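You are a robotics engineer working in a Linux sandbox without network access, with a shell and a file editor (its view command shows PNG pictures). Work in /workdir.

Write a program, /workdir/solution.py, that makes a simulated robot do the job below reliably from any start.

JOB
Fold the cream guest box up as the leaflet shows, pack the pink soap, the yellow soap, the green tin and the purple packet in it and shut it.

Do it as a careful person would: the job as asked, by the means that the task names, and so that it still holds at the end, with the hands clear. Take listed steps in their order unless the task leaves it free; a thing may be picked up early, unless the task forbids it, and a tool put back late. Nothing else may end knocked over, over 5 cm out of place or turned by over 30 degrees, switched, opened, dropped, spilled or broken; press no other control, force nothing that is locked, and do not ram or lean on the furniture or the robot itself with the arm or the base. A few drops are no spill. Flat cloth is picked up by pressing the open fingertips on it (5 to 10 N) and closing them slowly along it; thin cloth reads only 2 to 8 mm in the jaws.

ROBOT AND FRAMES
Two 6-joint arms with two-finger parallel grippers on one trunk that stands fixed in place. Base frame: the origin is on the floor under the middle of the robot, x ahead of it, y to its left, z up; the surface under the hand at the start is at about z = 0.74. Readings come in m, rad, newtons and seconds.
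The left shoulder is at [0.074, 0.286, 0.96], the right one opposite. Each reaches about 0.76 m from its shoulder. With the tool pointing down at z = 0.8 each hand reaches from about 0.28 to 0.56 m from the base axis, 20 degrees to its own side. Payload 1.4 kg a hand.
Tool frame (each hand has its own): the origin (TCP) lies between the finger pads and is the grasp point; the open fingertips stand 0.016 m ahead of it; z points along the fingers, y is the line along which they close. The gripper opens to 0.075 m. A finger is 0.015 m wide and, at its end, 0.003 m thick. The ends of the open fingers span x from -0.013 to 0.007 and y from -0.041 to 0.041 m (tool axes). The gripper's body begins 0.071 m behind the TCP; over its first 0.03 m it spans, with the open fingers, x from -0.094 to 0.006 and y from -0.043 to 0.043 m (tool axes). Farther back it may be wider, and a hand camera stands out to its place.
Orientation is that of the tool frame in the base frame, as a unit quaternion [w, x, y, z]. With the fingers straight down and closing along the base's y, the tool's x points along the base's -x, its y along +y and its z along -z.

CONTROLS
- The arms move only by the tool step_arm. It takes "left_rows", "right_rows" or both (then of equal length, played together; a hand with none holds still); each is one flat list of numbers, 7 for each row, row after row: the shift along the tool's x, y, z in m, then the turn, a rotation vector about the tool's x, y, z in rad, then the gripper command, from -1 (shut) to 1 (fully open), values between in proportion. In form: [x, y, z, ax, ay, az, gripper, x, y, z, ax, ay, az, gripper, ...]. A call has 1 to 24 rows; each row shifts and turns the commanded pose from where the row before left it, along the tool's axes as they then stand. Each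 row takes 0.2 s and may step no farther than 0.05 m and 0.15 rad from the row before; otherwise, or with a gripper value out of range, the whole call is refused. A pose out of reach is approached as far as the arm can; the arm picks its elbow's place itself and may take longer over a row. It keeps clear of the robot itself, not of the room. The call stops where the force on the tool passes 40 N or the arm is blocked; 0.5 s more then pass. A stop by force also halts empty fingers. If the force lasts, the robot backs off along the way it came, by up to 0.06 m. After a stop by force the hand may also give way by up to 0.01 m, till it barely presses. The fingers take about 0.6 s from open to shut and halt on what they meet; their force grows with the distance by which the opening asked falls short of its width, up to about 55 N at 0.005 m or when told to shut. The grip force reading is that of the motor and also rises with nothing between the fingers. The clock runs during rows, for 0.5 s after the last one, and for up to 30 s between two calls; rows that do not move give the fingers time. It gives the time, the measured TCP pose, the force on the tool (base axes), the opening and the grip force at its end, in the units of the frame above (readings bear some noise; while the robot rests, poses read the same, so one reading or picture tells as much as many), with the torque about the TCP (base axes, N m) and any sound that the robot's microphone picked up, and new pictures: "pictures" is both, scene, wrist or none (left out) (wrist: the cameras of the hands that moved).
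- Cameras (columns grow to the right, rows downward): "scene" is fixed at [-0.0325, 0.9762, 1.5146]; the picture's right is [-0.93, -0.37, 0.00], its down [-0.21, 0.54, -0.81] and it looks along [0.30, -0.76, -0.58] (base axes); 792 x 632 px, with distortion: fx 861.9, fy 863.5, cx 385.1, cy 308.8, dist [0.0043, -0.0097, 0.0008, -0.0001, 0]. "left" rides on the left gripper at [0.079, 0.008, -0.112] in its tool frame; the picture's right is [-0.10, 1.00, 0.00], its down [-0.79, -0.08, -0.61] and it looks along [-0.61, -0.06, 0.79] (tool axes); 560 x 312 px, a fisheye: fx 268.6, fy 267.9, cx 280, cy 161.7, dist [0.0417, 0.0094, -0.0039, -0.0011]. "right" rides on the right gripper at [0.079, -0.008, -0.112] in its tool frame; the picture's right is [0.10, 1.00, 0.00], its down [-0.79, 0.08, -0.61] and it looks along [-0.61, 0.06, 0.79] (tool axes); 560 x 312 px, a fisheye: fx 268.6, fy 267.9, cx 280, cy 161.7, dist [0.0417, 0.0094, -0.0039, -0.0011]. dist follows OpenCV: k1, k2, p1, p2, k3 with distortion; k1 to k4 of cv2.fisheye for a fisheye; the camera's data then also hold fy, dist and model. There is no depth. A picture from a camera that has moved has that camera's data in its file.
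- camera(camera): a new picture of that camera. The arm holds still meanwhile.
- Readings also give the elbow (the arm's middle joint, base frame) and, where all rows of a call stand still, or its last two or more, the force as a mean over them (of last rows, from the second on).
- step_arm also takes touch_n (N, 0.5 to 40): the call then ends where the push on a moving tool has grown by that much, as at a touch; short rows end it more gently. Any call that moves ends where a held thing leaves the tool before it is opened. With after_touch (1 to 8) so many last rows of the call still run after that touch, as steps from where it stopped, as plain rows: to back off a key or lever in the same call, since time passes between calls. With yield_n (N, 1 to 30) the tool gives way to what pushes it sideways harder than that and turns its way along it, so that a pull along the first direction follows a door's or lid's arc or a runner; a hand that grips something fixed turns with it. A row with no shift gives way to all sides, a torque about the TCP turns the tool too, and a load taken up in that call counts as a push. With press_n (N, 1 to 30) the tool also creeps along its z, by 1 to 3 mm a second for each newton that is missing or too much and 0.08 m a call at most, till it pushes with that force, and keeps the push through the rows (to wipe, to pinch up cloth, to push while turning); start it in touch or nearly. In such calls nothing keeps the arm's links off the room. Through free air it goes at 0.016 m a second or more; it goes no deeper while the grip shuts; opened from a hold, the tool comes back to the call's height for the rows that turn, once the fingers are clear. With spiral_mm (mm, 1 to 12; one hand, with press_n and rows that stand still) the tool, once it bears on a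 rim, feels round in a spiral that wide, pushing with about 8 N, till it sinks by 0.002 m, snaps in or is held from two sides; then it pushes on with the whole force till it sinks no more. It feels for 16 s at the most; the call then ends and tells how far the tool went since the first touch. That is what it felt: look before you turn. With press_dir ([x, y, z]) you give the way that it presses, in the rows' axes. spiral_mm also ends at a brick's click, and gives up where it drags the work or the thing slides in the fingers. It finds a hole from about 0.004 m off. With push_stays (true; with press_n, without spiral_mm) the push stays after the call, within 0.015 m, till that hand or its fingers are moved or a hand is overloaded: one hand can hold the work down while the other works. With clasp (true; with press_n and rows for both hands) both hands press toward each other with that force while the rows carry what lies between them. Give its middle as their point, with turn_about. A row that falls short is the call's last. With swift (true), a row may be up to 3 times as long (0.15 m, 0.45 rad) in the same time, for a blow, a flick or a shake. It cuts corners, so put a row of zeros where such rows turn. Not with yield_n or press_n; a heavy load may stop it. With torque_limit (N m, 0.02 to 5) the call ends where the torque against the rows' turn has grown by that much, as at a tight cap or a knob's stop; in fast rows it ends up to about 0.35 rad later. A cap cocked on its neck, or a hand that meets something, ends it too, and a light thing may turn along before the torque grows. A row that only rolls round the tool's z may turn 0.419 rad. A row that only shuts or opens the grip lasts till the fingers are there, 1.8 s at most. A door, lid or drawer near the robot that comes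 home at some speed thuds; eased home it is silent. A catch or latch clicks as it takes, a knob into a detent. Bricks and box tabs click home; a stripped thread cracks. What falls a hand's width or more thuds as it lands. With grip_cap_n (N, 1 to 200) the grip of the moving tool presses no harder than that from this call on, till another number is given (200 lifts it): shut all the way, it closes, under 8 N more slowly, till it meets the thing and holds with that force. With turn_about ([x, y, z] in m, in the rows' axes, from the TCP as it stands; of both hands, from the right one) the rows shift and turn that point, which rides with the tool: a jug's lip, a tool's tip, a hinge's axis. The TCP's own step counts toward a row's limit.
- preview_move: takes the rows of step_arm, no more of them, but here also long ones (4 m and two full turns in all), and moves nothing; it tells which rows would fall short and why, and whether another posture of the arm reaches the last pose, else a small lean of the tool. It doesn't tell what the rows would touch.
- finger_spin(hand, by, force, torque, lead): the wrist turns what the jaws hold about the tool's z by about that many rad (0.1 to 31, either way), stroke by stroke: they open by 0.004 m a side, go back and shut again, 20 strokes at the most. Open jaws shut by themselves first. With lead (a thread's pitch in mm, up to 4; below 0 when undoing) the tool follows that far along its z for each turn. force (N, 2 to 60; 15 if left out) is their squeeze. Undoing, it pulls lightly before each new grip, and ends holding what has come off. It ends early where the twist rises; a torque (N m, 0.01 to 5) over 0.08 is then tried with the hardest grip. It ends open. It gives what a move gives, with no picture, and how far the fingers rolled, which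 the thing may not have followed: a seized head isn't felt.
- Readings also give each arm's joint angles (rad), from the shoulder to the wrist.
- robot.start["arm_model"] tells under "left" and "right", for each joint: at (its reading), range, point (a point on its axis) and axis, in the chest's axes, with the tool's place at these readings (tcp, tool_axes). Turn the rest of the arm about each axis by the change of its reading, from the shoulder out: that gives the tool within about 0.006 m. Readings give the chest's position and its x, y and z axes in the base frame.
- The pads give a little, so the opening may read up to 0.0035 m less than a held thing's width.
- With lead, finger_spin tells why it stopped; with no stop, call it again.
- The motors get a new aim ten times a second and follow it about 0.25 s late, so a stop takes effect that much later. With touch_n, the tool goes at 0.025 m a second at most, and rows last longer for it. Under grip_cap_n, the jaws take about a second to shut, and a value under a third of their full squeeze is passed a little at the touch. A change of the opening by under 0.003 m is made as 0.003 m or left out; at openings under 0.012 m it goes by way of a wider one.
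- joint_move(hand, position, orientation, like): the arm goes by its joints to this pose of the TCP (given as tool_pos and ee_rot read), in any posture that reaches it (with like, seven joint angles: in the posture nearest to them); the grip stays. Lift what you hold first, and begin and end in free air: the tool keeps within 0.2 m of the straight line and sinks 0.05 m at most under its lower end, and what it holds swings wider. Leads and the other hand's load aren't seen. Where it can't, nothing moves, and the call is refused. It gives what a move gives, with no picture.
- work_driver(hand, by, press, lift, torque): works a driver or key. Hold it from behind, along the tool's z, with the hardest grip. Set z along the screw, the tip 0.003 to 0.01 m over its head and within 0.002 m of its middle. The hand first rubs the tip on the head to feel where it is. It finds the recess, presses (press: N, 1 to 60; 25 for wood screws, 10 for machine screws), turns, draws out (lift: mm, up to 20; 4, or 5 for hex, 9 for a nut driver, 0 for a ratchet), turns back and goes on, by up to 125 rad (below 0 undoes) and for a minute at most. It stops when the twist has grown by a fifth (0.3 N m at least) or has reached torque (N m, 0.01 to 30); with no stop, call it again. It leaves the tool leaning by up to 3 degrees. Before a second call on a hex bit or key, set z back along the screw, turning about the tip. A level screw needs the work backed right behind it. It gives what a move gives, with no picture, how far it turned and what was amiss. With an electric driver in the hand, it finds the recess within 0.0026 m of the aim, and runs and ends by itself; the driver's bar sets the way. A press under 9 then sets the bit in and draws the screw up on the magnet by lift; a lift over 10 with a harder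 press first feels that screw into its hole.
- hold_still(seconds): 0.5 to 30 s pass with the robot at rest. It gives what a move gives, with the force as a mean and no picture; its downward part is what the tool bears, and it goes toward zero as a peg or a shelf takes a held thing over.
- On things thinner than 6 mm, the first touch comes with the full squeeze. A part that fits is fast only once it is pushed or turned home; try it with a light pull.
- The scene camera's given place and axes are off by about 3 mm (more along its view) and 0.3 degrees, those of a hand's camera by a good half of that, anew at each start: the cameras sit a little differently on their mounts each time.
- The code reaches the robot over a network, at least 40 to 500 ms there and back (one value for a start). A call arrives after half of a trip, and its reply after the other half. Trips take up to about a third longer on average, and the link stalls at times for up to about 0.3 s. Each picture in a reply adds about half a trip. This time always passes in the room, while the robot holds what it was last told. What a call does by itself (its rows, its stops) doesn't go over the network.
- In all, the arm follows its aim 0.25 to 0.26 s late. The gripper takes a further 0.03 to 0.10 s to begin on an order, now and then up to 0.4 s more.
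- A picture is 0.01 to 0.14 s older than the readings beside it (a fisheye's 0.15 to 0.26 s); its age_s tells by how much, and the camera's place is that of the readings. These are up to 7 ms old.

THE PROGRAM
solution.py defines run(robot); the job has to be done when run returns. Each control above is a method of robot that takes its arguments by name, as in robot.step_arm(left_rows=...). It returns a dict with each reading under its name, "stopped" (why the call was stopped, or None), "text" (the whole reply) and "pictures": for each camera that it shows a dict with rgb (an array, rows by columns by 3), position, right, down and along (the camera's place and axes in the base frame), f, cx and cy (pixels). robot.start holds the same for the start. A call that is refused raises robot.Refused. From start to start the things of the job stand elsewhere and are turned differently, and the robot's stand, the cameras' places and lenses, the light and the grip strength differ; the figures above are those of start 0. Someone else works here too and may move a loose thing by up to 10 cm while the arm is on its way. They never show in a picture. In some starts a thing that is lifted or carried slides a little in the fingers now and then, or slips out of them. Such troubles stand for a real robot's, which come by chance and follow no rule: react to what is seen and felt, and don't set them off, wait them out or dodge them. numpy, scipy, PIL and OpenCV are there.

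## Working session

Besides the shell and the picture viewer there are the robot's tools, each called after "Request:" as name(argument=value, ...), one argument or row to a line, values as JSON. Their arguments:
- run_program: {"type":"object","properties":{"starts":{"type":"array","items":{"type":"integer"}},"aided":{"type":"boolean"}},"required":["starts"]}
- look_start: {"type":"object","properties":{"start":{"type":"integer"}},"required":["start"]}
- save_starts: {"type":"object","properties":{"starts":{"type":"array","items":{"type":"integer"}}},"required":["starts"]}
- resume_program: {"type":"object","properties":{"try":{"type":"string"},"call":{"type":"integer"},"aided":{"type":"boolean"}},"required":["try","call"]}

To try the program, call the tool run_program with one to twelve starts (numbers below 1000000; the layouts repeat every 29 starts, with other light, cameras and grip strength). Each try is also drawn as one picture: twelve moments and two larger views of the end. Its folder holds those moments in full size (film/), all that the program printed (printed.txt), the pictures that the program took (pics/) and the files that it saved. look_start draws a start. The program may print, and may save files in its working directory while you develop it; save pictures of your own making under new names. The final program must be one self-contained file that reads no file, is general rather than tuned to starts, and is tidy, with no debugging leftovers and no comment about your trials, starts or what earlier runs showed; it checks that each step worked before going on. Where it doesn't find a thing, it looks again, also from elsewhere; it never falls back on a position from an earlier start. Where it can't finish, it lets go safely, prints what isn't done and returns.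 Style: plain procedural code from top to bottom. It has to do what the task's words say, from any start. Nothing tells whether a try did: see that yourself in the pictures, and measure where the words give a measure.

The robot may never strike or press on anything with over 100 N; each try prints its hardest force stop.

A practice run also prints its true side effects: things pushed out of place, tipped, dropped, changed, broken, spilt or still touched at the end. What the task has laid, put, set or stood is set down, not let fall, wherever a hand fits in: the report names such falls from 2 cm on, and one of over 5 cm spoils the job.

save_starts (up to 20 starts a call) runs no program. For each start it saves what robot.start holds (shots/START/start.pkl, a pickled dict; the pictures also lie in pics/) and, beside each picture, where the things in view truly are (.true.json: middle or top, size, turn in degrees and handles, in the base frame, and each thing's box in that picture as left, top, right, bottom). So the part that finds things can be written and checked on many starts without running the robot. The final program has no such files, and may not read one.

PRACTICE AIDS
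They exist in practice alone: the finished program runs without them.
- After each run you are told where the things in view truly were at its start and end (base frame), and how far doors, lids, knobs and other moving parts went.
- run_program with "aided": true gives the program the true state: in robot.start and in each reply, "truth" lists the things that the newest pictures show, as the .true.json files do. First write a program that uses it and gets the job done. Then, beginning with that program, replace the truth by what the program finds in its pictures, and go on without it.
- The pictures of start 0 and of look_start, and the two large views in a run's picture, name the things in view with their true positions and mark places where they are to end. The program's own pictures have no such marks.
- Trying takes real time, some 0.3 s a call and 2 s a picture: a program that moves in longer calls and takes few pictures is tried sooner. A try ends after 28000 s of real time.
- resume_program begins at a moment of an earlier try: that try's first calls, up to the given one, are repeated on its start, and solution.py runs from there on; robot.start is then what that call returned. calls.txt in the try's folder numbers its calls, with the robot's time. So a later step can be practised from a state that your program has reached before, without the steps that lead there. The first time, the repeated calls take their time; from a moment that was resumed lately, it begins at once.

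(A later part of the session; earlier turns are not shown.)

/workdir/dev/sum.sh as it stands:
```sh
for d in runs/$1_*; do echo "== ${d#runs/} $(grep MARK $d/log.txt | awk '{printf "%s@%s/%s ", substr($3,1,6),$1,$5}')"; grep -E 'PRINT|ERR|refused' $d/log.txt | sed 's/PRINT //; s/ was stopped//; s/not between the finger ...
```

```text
truly, at the end (base frame, m): cream guest box middle [0.383, 0.084, 0.741], turned -1.0 degrees; cream guest box inside top [0.383, 0.085, 0.743], turned -1.0 degrees; cherry wood tray middle [0.484, -0.247, 0.746], turned -56.0 degrees; cream guest box wall top middle [0.381, 0.02, 0.781], turned to 87.6 degrees (shut 90.0, open 0.0); cream guest box left front ear middle [0.319, 0.022, 0.761], turned to 89.5 degrees (shut 90.0, open 0.0); cream guest box front wall middle [0.381, 0.017, 0.761], turned to 89.2 degrees (shut 90.0, open 0.0); cream guest box back wall middle [0.384, 0.151, 0.761], turned to 87.0 degrees (shut 90.0, open 0.0); cream guest box inner wall middle [0.382, 0.024, 0.762], turned to 91.4 degrees (shut 90.0, open 0.0); cream guest box left lid wing middle [0.301, 0.091, 0.763], turned to 92.2 degrees (shut 90.0, open 0.0); cream guest box lid middle [0.383, 0.091, 0.777], turned to 96.1 degrees (shut 90.0, open 0.0); cream guest box left side middle [0.296, 0.085, 0.761], turned to 89.7 degrees (shut 90.0, open 0.0); cream guest box right side middle [0.469, 0.082, 0.761], turned to 89.7 degrees (shut 90.0, open 0.0)
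truly, parts that move: cream guest box left side turns from 90 (shut) to 0 (open) degrees: 0 at the start, 0 to 143.6 on the way, 89.7 at the end; cream guest box left front ear turns from 90 (shut) to 0 (open) degrees: -0 at the start, -16.6 to 146.9 on the way, 89.5 at the end; cream guest box left back ear turns from 90 (shut) to 0 (open) degrees: 0 at the start, -17 to 146.3 on the way, 89.4 at the end; cream guest box front wall turns from 90 (shut) to 0 (open) degrees: -0 at the start, -1.8 to 90 on the way, 89.2 at the end; cream guest box wall top turns from 90 (shut) to 0 (open) degrees: -0 at the start, -0.1 to 97.6 on the way, 87.6 at the end; cream guest box inner wall turns from 90 (shut) to 0 (open) degrees: 0 at the start, -2.3 to 102.2 on the way, 91.4 at the end; cream guest box left lid wing turns from 90 (shut) to 0 (open) degrees: 0 at the start, 0 to 161.9 on the way, 92.2 at the end; cream guest box back wall turns from 90 (shut) to 0 (open) degrees: -0 at the start, -0.2 to 90.7 on the way, 87 at the end

start 195: the program ran to its end; ended at 1266 s after 767 calls; force stops 1, the hardest at 40 N; side effects: none; picture: runs/078_start195/film.png
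truly, at the start (base frame, m): cream guest box middle [0.429, 0.128, 0.741], turned 27.0 degrees; pink soap middle [0.489, -0.225, 0.756], turned 141.0 degrees; cream guest box inside top [0.428, 0.129, 0.743], turned 27.0 degrees; yellow soap middle [0.424, -0.173, 0.756], turned 141.0 degrees; green tin middle [0.442, -0.285, 0.755], turned 141.0 degrees; purple packet middle [0.376, -0.232, 0.756], turned 141.0 degrees; cream guest box left side middle [0.334, 0.079, 0.741], turned to 0.0 degrees (shut 90.0, open 0.0); cream guest box left front ear middle [0.374, 0.002, 0.741], turned to -0.0 degrees (shut 90.0, open 0.0); cream guest box left back ear middle [0.296, 0.156, 0.741], turned to 0.0 degrees (shut 90.0, open 0.0); cherry wood tray middle [0.433, -0.229, 0.746], turned 141.0 degrees; cream guest box front wall middle [0.468, 0.051, 0.741], turned to -0.0 degrees (shut 90.0, open 0.0); cream guest box back wall middle [0.389, 0.205, 0.741], turned to -0.0 degrees (shut 90.0, open 0.0); cream guest box wall top middle [0.478, 0.031, 0.741], turned to -0.0 degrees (shut 90.0, open 0.0); cream guest box inner wall middle [0.489, 0.011, 0.741], turned to 0.0 degrees (shut 90.0, open 0.0); cream guest box left lid wing middle [0.266, 0.235, 0.741], turned to 0.0 degrees (shut 90.0, open 0.0); cream guest box lid middle [0.352, 0.277, 0.741], turned to 0.0 degrees (shut 90.0, open 0.0)
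truly, at the end (base frame, m): cream guest box middle [0.367, 0.084, 0.741], turned -2.0 degrees; cream guest box inside top [0.367, 0.086, 0.743], turned -2.0 degrees; cherry wood tray middle [0.433, -0.229, 0.746], turned 141.0 degrees; cream guest box left back ear middle [0.305, 0.15, 0.761], turned to 89.3 degrees (shut 90.0, open 0.0); cream guest box wall top middle [0.365, 0.021, 0.781], turned to 90.1 degrees (shut 90.0, open 0.0); cream guest box left front ear middle [0.303, 0.023, 0.761], turned to 89.5 degrees (shut 90.0, open 0.0); cream guest box back wall middle [0.369, 0.152, 0.761], turned to 87.0 degrees (shut 90.0, open 0.0); cream guest box front wall middle [0.365, 0.017, 0.761], turned to 89.2 degrees (shut 90.0, open 0.0); cream guest box inner wall middle [0.365, 0.025, 0.761], turned to 88.9 degrees (shut 90.0, open 0.0); cream guest box left lid wing middle [0.287, 0.092, 0.763], turned to 98.1 degrees (shut 90.0, open 0.0); cream guest box lid middle [0.367, 0.091, 0.777], turned to 96.0 degrees (shut 90.0, open 0.0); cream guest box left side middle [0.28, 0.087, 0.761], turned to 89.7 degrees (shut 90.0, open 0.0); cream guest box right side middle [0.454, 0.081, 0.761], turned to 89.7 degrees (shut 90.0, open 0.0)
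truly, parts that move: cream guest box left side turns from 90 (shut) to 0 (open) degrees: 0 at the start, 0 to 143.5 on the way, 89.7 at the end; cream guest box left front ear turns from 90 (shut) to 0 (open) degrees: -0 at the start, -16.2 to 147.3 on the way, 89.5 at the end; cream guest box left back ear turns from 90 (shut) to 0 (open) degrees: 0 at the start, -16.6 to 146.1 on the way, 89.3 at the end; cream guest box front wall turns from 90 (shut) to 0 (open) degrees: -0 at the start, -1.4 to 90.3 on the way, 89.2 at the end; cream guest box back wall turns from 90 (shut) to 0 (open) degrees: -0 at the start, -0.2 to 90.7 on the way, 87 at the end; cream guest box wall top turns from 90 (shut) to 0 (open) degrees: -0 at the start, -0.1 to 98.1 on the way, 90.1 at the end; cream guest box inner wall turns from 90 (shut) to 0 (open) degrees: 0 at the start, -3.7 to 110.3 on the way, 88.9 at the end; cream guest box left lid wing turns from 90 (shut) to 0 (open) degrees: 0 at the start, 0 to 165.4 on the way, 98.1 at the end

start 196: the program ran to its end; ended at 1318 s after 741 calls; force stops 0; side effects: none; picture: runs/078_start196/film.png
truly, at the start (base frame, m): cream guest box middle [0.539, 0.202, 0.741], turned 34.0 degrees; pink soap middle [0.568, -0.05, 0.756], turned -154.0 degrees; cream guest box inside top [0.538, 0.203, 0.743], turned 34.0 degrees; yellow soap middle [0.493, -0.087, 0.756], turned -154.0 degrees; green tin middle [0.602, -0.118, 0.755], turned -154.0 degrees; purple packet middle [0.526, -0.155, 0.756], turned -154.0 degrees; cream guest box left back ear middle [0.403, 0.212, 0.741], turned to 0.0 degrees (shut 90.0, open 0.0); cream guest box left side middle [0.451, 0.142, 0.741], turned to 0.0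 degrees (shut 90.0, open 0.0); cream guest box left lid wing middle [0.363, 0.287, 0.741], turned to 0.0 degrees (shut 90.0, open 0.0); cream guest box left front ear middle [0.501, 0.07, 0.741], turned to -0.0 degrees (shut 90.0, open 0.0); muddy handkerchief middle [0.148, -0.582, 0.761], its own corners [[0.267, -0.502, 0.761], [0.074, -0.462, 0.761], [0.033, -0.657, 0.761], [0.226, -0.696, 0.761]], 100% lying open; cream guest box back wall middle [0.49, 0.273, 0.741], turned to -0.0 degrees (shut 90.0, open 0.0); cream guest box lid middle [0.444, 0.34, 0.741], turned to 0.0 degrees (shut 90.0, open 0.0); cream guest box front wall middle [0.587, 0.131, 0.741], turned to -0.0 degrees (shut 90.0, open 0.0); cream guest box lid flap middle [0.4, 0.403, 0.741], turned to 0.0 degrees (shut 90.0, open 0.0); cream guest box wall top middle [0.6, 0.112, 0.741], turned to -0.0 degrees (shut 90.0, open 0.0)
truly, at the end (base frame, m): cream guest box middle [0.379, 0.089, 0.741], turned -1.0 degrees; cream guest box inside top [0.379, 0.091, 0.743], turned -1.0 degrees; cream guest box wall top middle [0.378, 0.025, 0.781], turned to 87.5 degrees (shut 90.0, open 0.0); cream guest box left front ear middle [0.316, 0.026, 0.761], turned to 89.5 degrees (shut 90.0, open 0.0); cream guest box back wall middle [0.379, 0.157, 0.761], turned to 87.0 degrees (shut 90.0, open 0.0); cream guest box front wall middle [0.378, 0.022, 0.761], turned to 89.2 degrees (shut 90.0, open 0.0); cream guest box inner wall middle [0.378, 0.029, 0.762], turned to 91.5 degrees (shut 90.0, open 0.0); cherry wood tray middle [0.547, -0.102, 0.746], turned -154.0 degrees; cream guest box left lid wing middle [0.297, 0.095, 0.763], turned to 91.6 degrees (shut 90.0, open 0.0); cream guest box lid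 middle [0.379, 0.096, 0.777], turned to 96.1 degrees (shut 90.0, open 0.0); cream guest box left side middle [0.292, 0.09, 0.761], turned to 89.7 degrees (shut 90.0, open 0.0); muddy handkerchief middle [0.148, -0.582, 0.761], its own corners [[0.267, -0.502, 0.761], [0.074, -0.462, 0.761], [0.033, -0.657, 0.761], [0.226, -0.696, 0.761]], 100% lying open; cream guest box right side middle [0.465, 0.088, 0.761], turned to 89.7 degrees (shut 90.0, open 0.0); damp guest towel middle [0.502, -0.621, 0.775], its own corners [[0.594, -0.591, 0.763], [0.494, -0.536, 0.763], [0.344, -0.714, 0.763], [0.599, -0.728, 0.764]], 49% lying open
truly, parts that move: cream guest box left back ear turns from 90 (shut) to 0 (open) degrees: 0 at the start, -9.9 to 146.2 on the way, 89.4 at the end; cream guest box left side turns from 90 (shut) to 0 (open) degrees: 0 at the start, 0 to 140.7 on the way, 89.7 at the end; cream guest box left lid wing turns from 90 (shut) to 0 (open) degrees: 0 at the start, 0 to 156.6 on the way, 91.6 at the end; cream guest box left front ear turns from 90 (shut) to 0 (open) degrees: -0 at the start, -9.5 to 146.8 on the way, 89.5 at the end; cream guest box back wall turns from 90 (shut) to 0 (open) degrees: -0 at the start, -0.2 to 90.7 on the way, 87 at the end; cream guest box lid turns from 90 (shut) to 0 (open) degrees: 0 at the start, -1.1 to 96.1 on the way, 96.1 at the end; cream guest box front wall turns from 90 (shut) to 0 (open) degrees: -0 at the start, -2.1 to 89.9 on the way, 89.2 at the end; cream guest box lid flap turns from 90 (shut) to 0 (open) degrees: 0 at the start, 0 to 109.2 on the way, 83.3 at the end

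start 197: the program ran to its end; ended at 1237 s after 742 calls; force stops 0; side effects: none; picture: runs/078_start197/film.png
truly, at the start (base frame, m): cream guest box middle [0.406, 0.219, 0.741], turned -28.0 degrees; pink soap middle [0.348, -0.244, 0.756], turned 89.0 degrees; cream guest box inside top [0.407, 0.221, 0.743], turned -28.0 degrees; yellow soap middle [0.349, -0.16, 0.756], turned 89.0 degrees; green tin middle [0.272, -0.243, 0.755], turned 89.0 degrees; purple packet middle [0.273, -0.159, 0.756], turned 89.0 degrees; cherry wood tray middle [0.31, -0.201, 0.746], turned 89.0 degrees; cream guest box inner wall middle [0.344, 0.103, 0.741], turned to 0.0 degrees (shut 90.0, open 0.0); cream guest box wall top middle [0.355, 0.123, 0.741], turned to -0.0 degrees (shut 90.0, open 0.0); cream guest box left front ear middle [0.271, 0.192, 0.741], turned to -0.0 degrees (shut 90.0, open 0.0); cream guest box front wall middle [0.365, 0.143, 0.741], turned to -0.0 degrees (shut 90.0, open 0.0); cream guest box left side middle [0.312, 0.269, 0.741], turned to 0.0 degrees (shut 90.0, open 0.0); cream guest box right front ear middle [0.458, 0.092, 0.741], turned to -0.0 degrees (shut 90.0, open 0.0); cream guest box right side middle [0.5, 0.169, 0.741], turned to 0.0 degrees (shut 90.0, open 0.0); cream guest box left back ear middle [0.353, 0.344, 0.741], turned to 0.0 degrees (shut 90.0, open 0.0); cream guest box back wall middle [0.446, 0.295, 0.741], turned to -0.0 degrees (shut 90.0, open 0.0)
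truly, at the end (base frame, m): cream guest box middle [0.358, 0.086, 0.741], turned -5.0 degrees; cream guest box inside top [0.358, 0.087, 0.743], turned -5.0 degrees; cherry wood tray middle [0.31, -0.201, 0.746], turned 89.0 degrees; cream guest box wall top middle [0.352, 0.022, 0.78], turned to 93.8 degrees (shut 90.0, open 0.0); cream guest box front wall middle [0.352, 0.019, 0.761], turned to 89.2 degrees (shut 90.0, open 0.0); cream guest box left front ear middle [0.29, 0.028, 0.761], turned to 89.5 degrees (shut 90.0, open 0.0); cream guest box left back ear middle [0.299, 0.155, 0.761], turned to 89.3 degrees (shut 90.0, open 0.0); cream guest box inner wall middle [0.352, 0.026, 0.761], turned to 85.1 degrees (shut 90.0, open 0.0); cream guest box back wall middle [0.363, 0.153, 0.761], turned to 87.0 degrees (shut 90.0, open 0.0); cream guest box left lid wing middle [0.277, 0.098, 0.763], turned to 93.1 degrees (shut 90.0, open 0.0); cream guest box left side middle [0.271, 0.093, 0.761], turned to 89.7 degrees (shut 90.0, open 0.0); cream guest box lid middle [0.358, 0.093, 0.777], turned to 96.0 degrees (shut 90.0, open 0.0); cream guest box right side middle [0.444, 0.078, 0.761], turned to 89.7 degrees (shut 90.0, open 0.0); damp guest towel middle [0.402, -0.622, 0.775], its own corners [[0.493, -0.591, 0.763], [0.394, -0.536, 0.763], [0.244, -0.714, 0.763], [0.499, -0.728, 0.764]], 49% lying open; muddy handkerchief middle [0.047, -0.582, 0.761], its own corners [[0.167, -0.502, 0.761], [-0.026, -0.462, 0.761], [-0.067, -0.657, 0.761], [0.126, -0.697, 0.761]], 100% lying open
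truly, parts that move: cream guest box inner wall turns from 90 (shut) to 0 (open) degrees: 0 at the start, -0.1 to 110.3 on the way, 85.1 at the end; cream guest box wall top turns from 90 (shut) to 0 (open) degrees: -0 at the start, -0.2 to 98.6 on the way, 93.8 at the end; cream guest box left front ear turns from 90 (shut) to 0 (open) degrees: -0 at the start, -27.8 to 146.6 on the way, 89.5 at the end; cream guest box front wall turns from 90 (shut) to 0 (open) degrees: -0 at the start, -1.3 to 90.7 on the way, 89.2 at the end; cream guest box left side turns from 90 (shut) to 0 (open) degrees: 0 at the start, 0 to 148.2 on the way, 89.7 at the end; cream guest box right front ear turns from 90 (shut) to 0 (open) degrees: -0 at the start, -29.2 to 146.5 on the way, 89.5 at the end; cream guest box right side turns from 90 (shut) to 0 (open) degrees: 0 at the start, 0 to 148.6 on the way, 89.7 at the end; cream guest box left back ear turns from 90 (shut) to 0 (open) degrees: 0 at the start, -28.4 to 146.9 on the way, 89.3 at the end

start 199: the program ran to its end; ended at 1487 s after 891 calls; force stops 0; side effects: none; picture: runs/078_start199/film.png
truly, at the start (base frame, m): cream guest box middle [0.477, 0.159, 0.741], turned -62.0 degrees; pink soap middle [0.549, -0.231, 0.756], turned 69.0 degrees; cream guest box inside top [0.479, 0.16, 0.743], turned -62.0 degrees; yellow soap middle [0.58, -0.152, 0.756], turned 69.0 degrees; green tin middle [0.478, -0.203, 0.755], turned 69.0 degrees; purple packet middle [0.509, -0.125, 0.756], turned 69.0 degrees; cream guest box inner wall middle [0.361, 0.096, 0.741], turned to 0.0 degrees (shut 90.0, open 0.0); cream guest box wall top middle [0.381, 0.107, 0.741], turned to -0.0 degrees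 (shut 90.0, open 0.0); cream guest box front wall middle [0.401, 0.118, 0.741], turned to -0.0 degrees (shut 90.0, open 0.0); cream guest box left front ear middle [0.35, 0.21, 0.741], turned to -0.0 degrees (shut 90.0, open 0.0); cream guest box right front ear middle [0.451, 0.024, 0.741], turned to -0.0 degrees (shut 90.0, open 0.0); cream guest box left side middle [0.427, 0.252, 0.741], turned to 0.0 degrees (shut 90.0, open 0.0); cream guest box right side middle [0.528, 0.065, 0.741], turned to 0.0 degrees (shut 90.0, open 0.0); cherry wood tray middle [0.529, -0.178, 0.746], turned 69.0 degrees; cream guest box back wall middle [0.553, 0.2, 0.741], turned to -0.0 degrees (shut 90.0, open 0.0); cream guest box left back ear middle [0.502, 0.292, 0.741], turned to 0.0 degrees (shut 90.0, open 0.0)
truly, at the end (base frame, m): cream guest box middle [0.376, 0.086, 0.741], turned -2.0 degrees; cream guest box inside top [0.377, 0.088, 0.743], turned -2.0 degrees; cherry wood tray middle [0.529, -0.178, 0.746], turned 69.0 degrees; cream guest box wall top middle [0.374, 0.022, 0.781], turned to 89.0 degrees (shut 90.0, open 0.0); cream guest box left front ear middle [0.312, 0.025, 0.761], turned to 89.5 degrees (shut 90.0, open 0.0); cream guest box front wall middle [0.374, 0.019, 0.761], turned to 89.2 degrees (shut 90.0, open 0.0); cream guest box inner wall middle [0.375, 0.026, 0.761], turned to 89.9 degrees (shut 90.0, open 0.0); cream guest box back wall middle [0.379, 0.154, 0.761], turned to 87.0 degrees (shut 90.0, open 0.0); cream guest box left lid wing middle [0.295, 0.094, 0.763], turned to 90.0 degrees (shut 90.0, open 0.0); cream guest box left side middle [0.29, 0.089, 0.761], turned to 89.7 degrees (shut 90.0, open 0.0); cream guest box lid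 middle [0.377, 0.093, 0.777], turned to 96.1 degrees (shut 90.0, open 0.0); cream guest box right side middle [0.463, 0.083, 0.761], turned to 89.7 degrees (shut 90.0, open 0.0); muddy handkerchief middle [0.147, -0.632, 0.761], its own corners [[0.267, -0.552, 0.761], [0.074, -0.512, 0.761], [0.033, -0.707, 0.761], [0.226, -0.747, 0.761]], 100% lying open
truly, parts that move: cream guest box inner wall turns from 90 (shut) to 0 (open) degrees: 0 at the start, -0.1 to 109.4 on the way, 89.9 at the end; cream guest box wall top turns from 90 (shut) to 0 (open) degrees: -0 at the start, -0.1 to 98.5 on the way, 89 at the end; cream guest box front wall turns from 90 (shut) to 0 (open) degrees: -0 at the start, -1.9 to 90.7 on the way, 89.2 at the end; cream guest box left front ear turns from 90 (shut) to 0 (open) degrees: -0 at the start, -7.9 to 147.5 on the way, 89.5 at the end; cream guest box right front ear turns from 90 (shut) to 0 (open) degrees: -0 at the start, -27.8 to 147.2 on the way, 89.5 at the end; cream guest box left side turns from 90 (shut) to 0 (open) degrees: 0 at the start, 0 to 140 on the way, 89.7 at the end; cream guest box right side turns from 90 (shut) to 0 (open) degrees: 0 at the start, 0 to 148 on the way, 89.7 at the end; cream guest box back wall turns from 90 (shut) to 0 (open) degrees: -0 at the start, -0.2 to 90.7 on the way, 87 at the end

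start 201: the program ran to its end; ended at 1609 s after 804 calls; force stops 0; side effects: none; picture: runs/078_start201/film.png
truly, at the start (base frame, m): cream guest box middle [0.426, 0.121, 0.741], turned -33.0 degrees; pink soap middle [0.355, -0.293, 0.756], turned 27.0 degrees; cream guest box inside top [0.427, 0.123, 0.743], turned -33.0 degrees; yellow soap middle [0.43, -0.256, 0.756], turned 27.0 degrees; green tin middle [0.321, -0.225, 0.755], turned 27.0 degrees; purple packet middle [0.396, -0.188, 0.756], turned 27.0 degrees; cream guest box left front ear middle [0.289, 0.107, 0.741], turned to -0.0 degrees (shut 90.0, open 0.0); cream guest box inner wall middle [0.353, 0.011, 0.741], turned to 0.0 degrees (shut 90.0, open 0.0); cream guest box wall top middle [0.366, 0.03, 0.741], turned to -0.0 degrees (shut 90.0, open 0.0); cream guest box front wall middle [0.378, 0.049, 0.741], turned to -0.0 degrees (shut 90.0, open 0.0); cream guest box left side middle [0.337, 0.18, 0.741], turned to 0.0 degrees (shut 90.0, open 0.0); cherry wood tray middle [0.376, -0.241, 0.746], turned 27.0 degrees; cream guest box right front ear middle [0.466, -0.01, 0.741], turned to -0.0 degrees (shut 90.0, open 0.0); cream guest box right side middle [0.514, 0.063, 0.741], turned to 0.0 degrees (shut 90.0, open 0.0); cream guest box left back ear middle [0.384, 0.251, 0.741], turned to 0.0 degrees (shut 90.0, open 0.0); cream guest box back wall middle [0.473, 0.193, 0.741], turned to -0.0 degrees (shut 90.0, open 0.0)
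truly, at the end (base frame, m): cream guest box middle [0.372, 0.087, 0.741], turned 0.0 degrees; cream guest box inside top [0.372, 0.089, 0.743], turned 0.0 degrees; cherry wood tray middle [0.376, -0.241, 0.746], turned 27.0 degrees; cream guest box wall top middle [0.372, 0.024, 0.781], turned to 86.4 degrees (shut 90.0, open 0.0); cream guest box left front ear middle [0.309, 0.024, 0.761], turned to 89.5 degrees (shut 90.0, open 0.0); cream guest box left back ear middle [0.308, 0.151, 0.761], turned to 89.4 degrees (shut 90.0, open 0.0); cream guest box front wall middle [0.372, 0.02, 0.761], turned to 89.2 degrees (shut 90.0, open 0.0); cream guest box back wall middle [0.372, 0.155, 0.761], turned to 87.0 degrees (shut 90.0, open 0.0); cream guest box inner wall middle [0.372, 0.028, 0.762], turned to 92.5 degrees (shut 90.0, open 0.0); cream guest box left lid wing middle [0.291, 0.093, 0.763], turned to 92.9 degrees (shut 90.0, open 0.0); cream guest box lid middle [0.372, 0.094, 0.777], turned to 96.0 degrees (shut 90.0, open 0.0); cream guest box left side middle [0.285, 0.088, 0.761], turned to 89.7 degrees (shut 90.0, open 0.0); cream guest box right side middle [0.459, 0.087, 0.761], turned to 89.7 degrees (shut 90.0, open 0.0)
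truly, parts that move: cream guest box left front ear turns from 90 (shut) to 0 (open) degrees: -0 at the start, -9.4 to 146.7 on the way, 89.5 at the end; cream guest box inner wall turns from 90 (shut) to 0 (open) degrees: 0 at the start, -2.9 to 109 on the way, 92.5 at the end; cream guest box wall top turns from 90 (shut) to 0 (open) degrees: -0 at the start, -0.1 to 97.9 on the way, 86.4 at the end; cream guest box front wall turns from 90 (shut) to 0 (open) degrees: -0 at the start, -2.8 to 89.9 on the way, 89.2 at the end; cream guest box left side turns from 90 (shut) to 0 (open) degrees: 0 at the start, 0 to 140.7 on the way, 89.7 at the end; cream guest box right front ear turns from 90 (shut) to 0 (open) degrees: -0 at the start, -27.8 to 146.9 on the way, 89.5 at the end; cream guest box right side turns from 90 (shut) to 0 (open) degrees: 0 at the start, 0 to 148 on the way, 89.7 at the end; cream guest box left back ear turns from 90 (shut) to 0 (open) degrees: 0 at the start, -9.8 to 146.6 on the way, 89.4 at the end

start 202: the program ran to its end; ended at 1408 s after 803 calls; force stops 0; side effects: none; picture: runs/078_start202/film.png
truly, at the start (base frame, m): cream guest box middle [0.433, 0.158, 0.741], turned -20.0 degrees; pink soap middle [0.253, -0.054, 0.756], turned -88.0 degrees; cream guest box inside top [0.434, 0.159, 0.743], turned -20.0 degrees; yellow soap middle [0.256, -0.138, 0.756], turned -88.0 degrees; green tin middle [0.329, -0.051, 0.755], turned -88.0 degrees; purple packet middle [0.332, -0.135, 0.756], turned -88.0 degrees; cherry wood tray middle [0.292, -0.095, 0.746], turned -88.0 degrees; cream guest box left front ear middle [0.304, 0.111, 0.741], turned to -0.0 degrees (shut 90.0, open 0.0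); cream guest box left side middle [0.333, 0.193, 0.741], turned to 0.0 degrees (shut 90.0, open 0.0); cream guest box front wall middle [0.404, 0.076, 0.741], turned to -0.0 degrees (shut 90.0, open 0.0); cream guest box wall top middle [0.397, 0.055, 0.741], turned to -0.0 degrees (shut 90.0, open 0.0); cream guest box inner wall middle [0.389, 0.034, 0.741], turned to 0.0 degrees (shut 90.0, open 0.0); cream guest box left back ear middle [0.362, 0.274, 0.741], turned to 0.0 degrees (shut 90.0, open 0.0); cream guest box back wall middle [0.462, 0.239, 0.741], turned to -0.0 degrees (shut 90.0, open 0.0); cream guest box right front ear middle [0.504, 0.04, 0.741], turned to -0.0 degrees (shut 90.0, open 0.0); cream guest box left lid wing middle [0.399, 0.35, 0.741], turned to 0.0 degrees (shut 90.0, open 0.0)
truly, at the end (base frame, m): cream guest box middle [0.373, 0.136, 0.741], turned 0.0 degrees; cream guest box inside top [0.373, 0.138, 0.743], turned 0.0 degrees; cherry wood tray middle [0.292, -0.095, 0.746], turned -88.0 degrees; cream guest box left back ear middle [0.309, 0.199, 0.761], turned to 89.4 degrees (shut 90.0, open 0.0); cream guest box back wall middle [0.373, 0.204, 0.761], turned to 87.0 degrees (shut 90.0, open 0.0); cream guest box left lid wing middle [0.291, 0.141, 0.763], turned to 88.8 degrees (shut 90.0, open 0.0); cream guest box lid middle [0.373, 0.143, 0.777], turned to 96.1 degrees (shut 90.0, open 0.0); cream guest box left side middle [0.286, 0.136, 0.761], turned to 89.7 degrees (shut 90.0, open 0.0); cream guest box wall top middle [0.373, 0.072, 0.781], turned to 88.8 degrees (shut 90.0, open 0.0); cream guest box left front ear middle [0.311, 0.072, 0.761], turned to 89.5 degrees (shut 90.0, open 0.0); cream guest box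 front wall middle [0.373, 0.069, 0.761], turned to 89.2 degrees (shut 90.0, open 0.0); cream guest box inner wall middle [0.373, 0.076, 0.761], turned to 90.2 degrees (shut 90.0, open 0.0); cream guest box right side middle [0.46, 0.136, 0.761], turned to 89.7 degrees (shut 90.0, open 0.0); damp guest towel middle [0.402, -0.622, 0.775], its own corners [[0.493, -0.591, 0.763], [0.394, -0.536, 0.763], [0.244, -0.714, 0.763], [0.499, -0.728, 0.764]], 49% lying open
truly, parts that move: cream guest box left front ear turns from 90 (shut) to 0 (open) degrees: -0 at the start, -13.3 to 146.7 on the way, 89.5 at the end; cream guest box left side turns from 90 (shut) to 0 (open) degrees: 0 at the start, 0 to 142.5 on the way, 89.7 at the end; cream guest box front wall turns from 90 (shut) to 0 (open) degrees: -0 at the start, -1.4 to 90.7 on the way, 89.2 at the end; cream guest box wall top turns from 90 (shut) to 0 (open) degrees: -0 at the start, -0.1 to 97.5 on the way, 88.8 at the end; cream guest box inner wall turns from 90 (shut) to 0 (open) degrees: 0 at the start, -1.3 to 109.7 on the way, 90.2 at the end; cream guest box left back ear turns from 90 (shut) to 0 (open) degrees: 0 at the start, -13.6 to 146.9 on the way, 89.4 at the end; cream guest box back wall turns from 90 (shut) to 0 (open) degrees: -0 at the start, -0.2 to 90.7 on the way, 87 at the end; cream guest box right front ear turns from 90 (shut) to 0 (open) degrees: -0 at the start, -22.1 to 146.7 on the way, 89.5 at the end
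```

```bash
cd /workdir && rm -rf src_078 && cp -r src src_078 && sh dev/sum.sh 078 130 10 | cut -c1-200
```

```text
== 078_start187 fold_s@153/104 fold_s@228/148 fold_e@328/217 fold_e@395/241 fold_f@474/275 lock_f@579/346 lock_f@630/379 fold_w@688/416 fold_w@802/487 fold_l@882/543 pack_t@973/596 shut_l@1152/711 tuc
      1 1220 the box is folded, packed and shut
== 078_start189 fold_s@207/124 fold_s@286/166 fold_e@404/235 fold_e@478/259 fold_f@566/293 lock_f@650/342 fold_w@711/377 fold_w@869/462 fold_l@967/521 pack_t@1074/574 shut_l@1295/696 tuck_f@1317/704 
      1 1376 the box is folded, packed and shut
== 078_start190 fold_s@175/121 fold_s@278/176 fold_e@378/245 fold_e@445/269 fold_f@524/303 lock_f@596/353 fold_w@654/390 fold_w@799/473 fold_l@882/532 pack_t@973/585 shut_l@1146/704 tuck_f@1165/712 
      1 1214 the box is folded, packed and shut
== 078_start191 fold_s@194/113 fold_s@275/156 fold_e@434/251 fold_e@508/275 fold_f@598/309 lock_f@685/360 fold_w@754/398 fold_w@926/484 fold_l@1026/543 pack_t@1132/596 shut_l@1369/721 tuck_f@1390/729 
      1 335 turn_up: the left side is nbf
      1 1445 the box is folded, packed and shut
== 078_start193 fold_s@180/122 fold_s@255/165 fold_e@358/234 fold_e@426/258 fold_f@506/292 lock_f@580/341 fold_w@651/389 fold_w@767/458 fold_l@852/517 pack_t@945/570 shut_l@1134/690 tuck_f@1154/698 
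      1 1204 the box is folded, packed and shut
== 078_start194 fold_s@192/121 fold_s@266/163 fold_e@379/233 fold_e@463/267 fold_f@547/301 lock_f@630/353 fold_w@688/389 fold_w@812/459 fold_l@912/523 pack_t@1013/572 shut_l@1230/698 tuck_f@1251/706 
      1 1304 the box is folded, packed and shut
== 078_start195 fold_s@194/131 fold_s@264/173 fold_e@366/242 fold_e@434/266 fold_f@514/300 lock_f@587/350 fold_w@650/392 fold_w@800/477 fold_l@885/536 pack_t@1002/607 shut_l@1185/729 tuck_f@1205/738 
      1 147 turn_up: the left side is nbf
      1 925 turn_up: stopped in row 3 (left hand): the force on the tool passed its limit at 40 N (the readings are from after the stop)
      1 1255 the box is folded, packed and shut
== 078_start196 fold_s@196/124 fold_s@271/166 fold_e@414/247 fold_e@484/271 fold_f@568/305 lock_f@647/356 fold_w@715/399 fold_w@835/468 fold_l@924/526 pack_t@1030/578 shut_l@1234/704 tuck_f@1255/712 
      1 1307 the box is folded, packed and shut
== 078_start197 fold_s@156/104 fold_s@265/160 fold_e@387/241 fold_e@467/275 fold_f@546/309 lock_f@618/358 fold_w@670/393 fold_w@784/463 fold_l@869/522 pack_t@961/573 shut_l@1157/705 tuck_f@1177/713 
      1 994 pack: the pink soap has been moved
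      1 1226 the box is folded, packed and shut
== 078_start199 fold_s@221/146 fold_s@299/189 fold_e@534/339 fold_e@602/363 fold_f@682/397 lock_f@758/447 fold_w@820/487 fold_w@935/556 fold_l@1102/673 pack_t@1202/726 shut_l@1407/854 tuck_f@1427/862 
      1 174 turn_up: the left side is nbf
      2 368 turn_up: the right side is nbf
      2 974 turn_up: the right lid wing is nbf
      1 1477 the box is folded, packed and shut
== 078_start201 fold_s@265/147 fold_s@355/191 fold_e@480/260 fold_e@562/289 fold_f@660/328 lock_f@752/380 fold_w@827/423 fold_w@965/494 fold_l@1068/553 pack_t@1176/606 shut_l@1515/767 tuck_f@1537/775 
      1 214 turn_up: the left side is nbf
      1 1326 pack: the yellow soap is nbf
      1 1597 the box is folded, packed and shut
== 078_start202 fold_s@211/132 fold_s@309/192 fold_e@464/289 fold_e@548/323 fold_f@633/357 lock_f@716/409 fold_w@773/444 fold_w@900/516 fold_l@1036/605 pack_t@1134/656 shut_l@1313/761 tuck_f@1333/769 
      1 366 turn_up: the right side is nbf
      1 942 turn_up: the right lid wing is nbf
      1 1397 the box is folded, packed and shut
```

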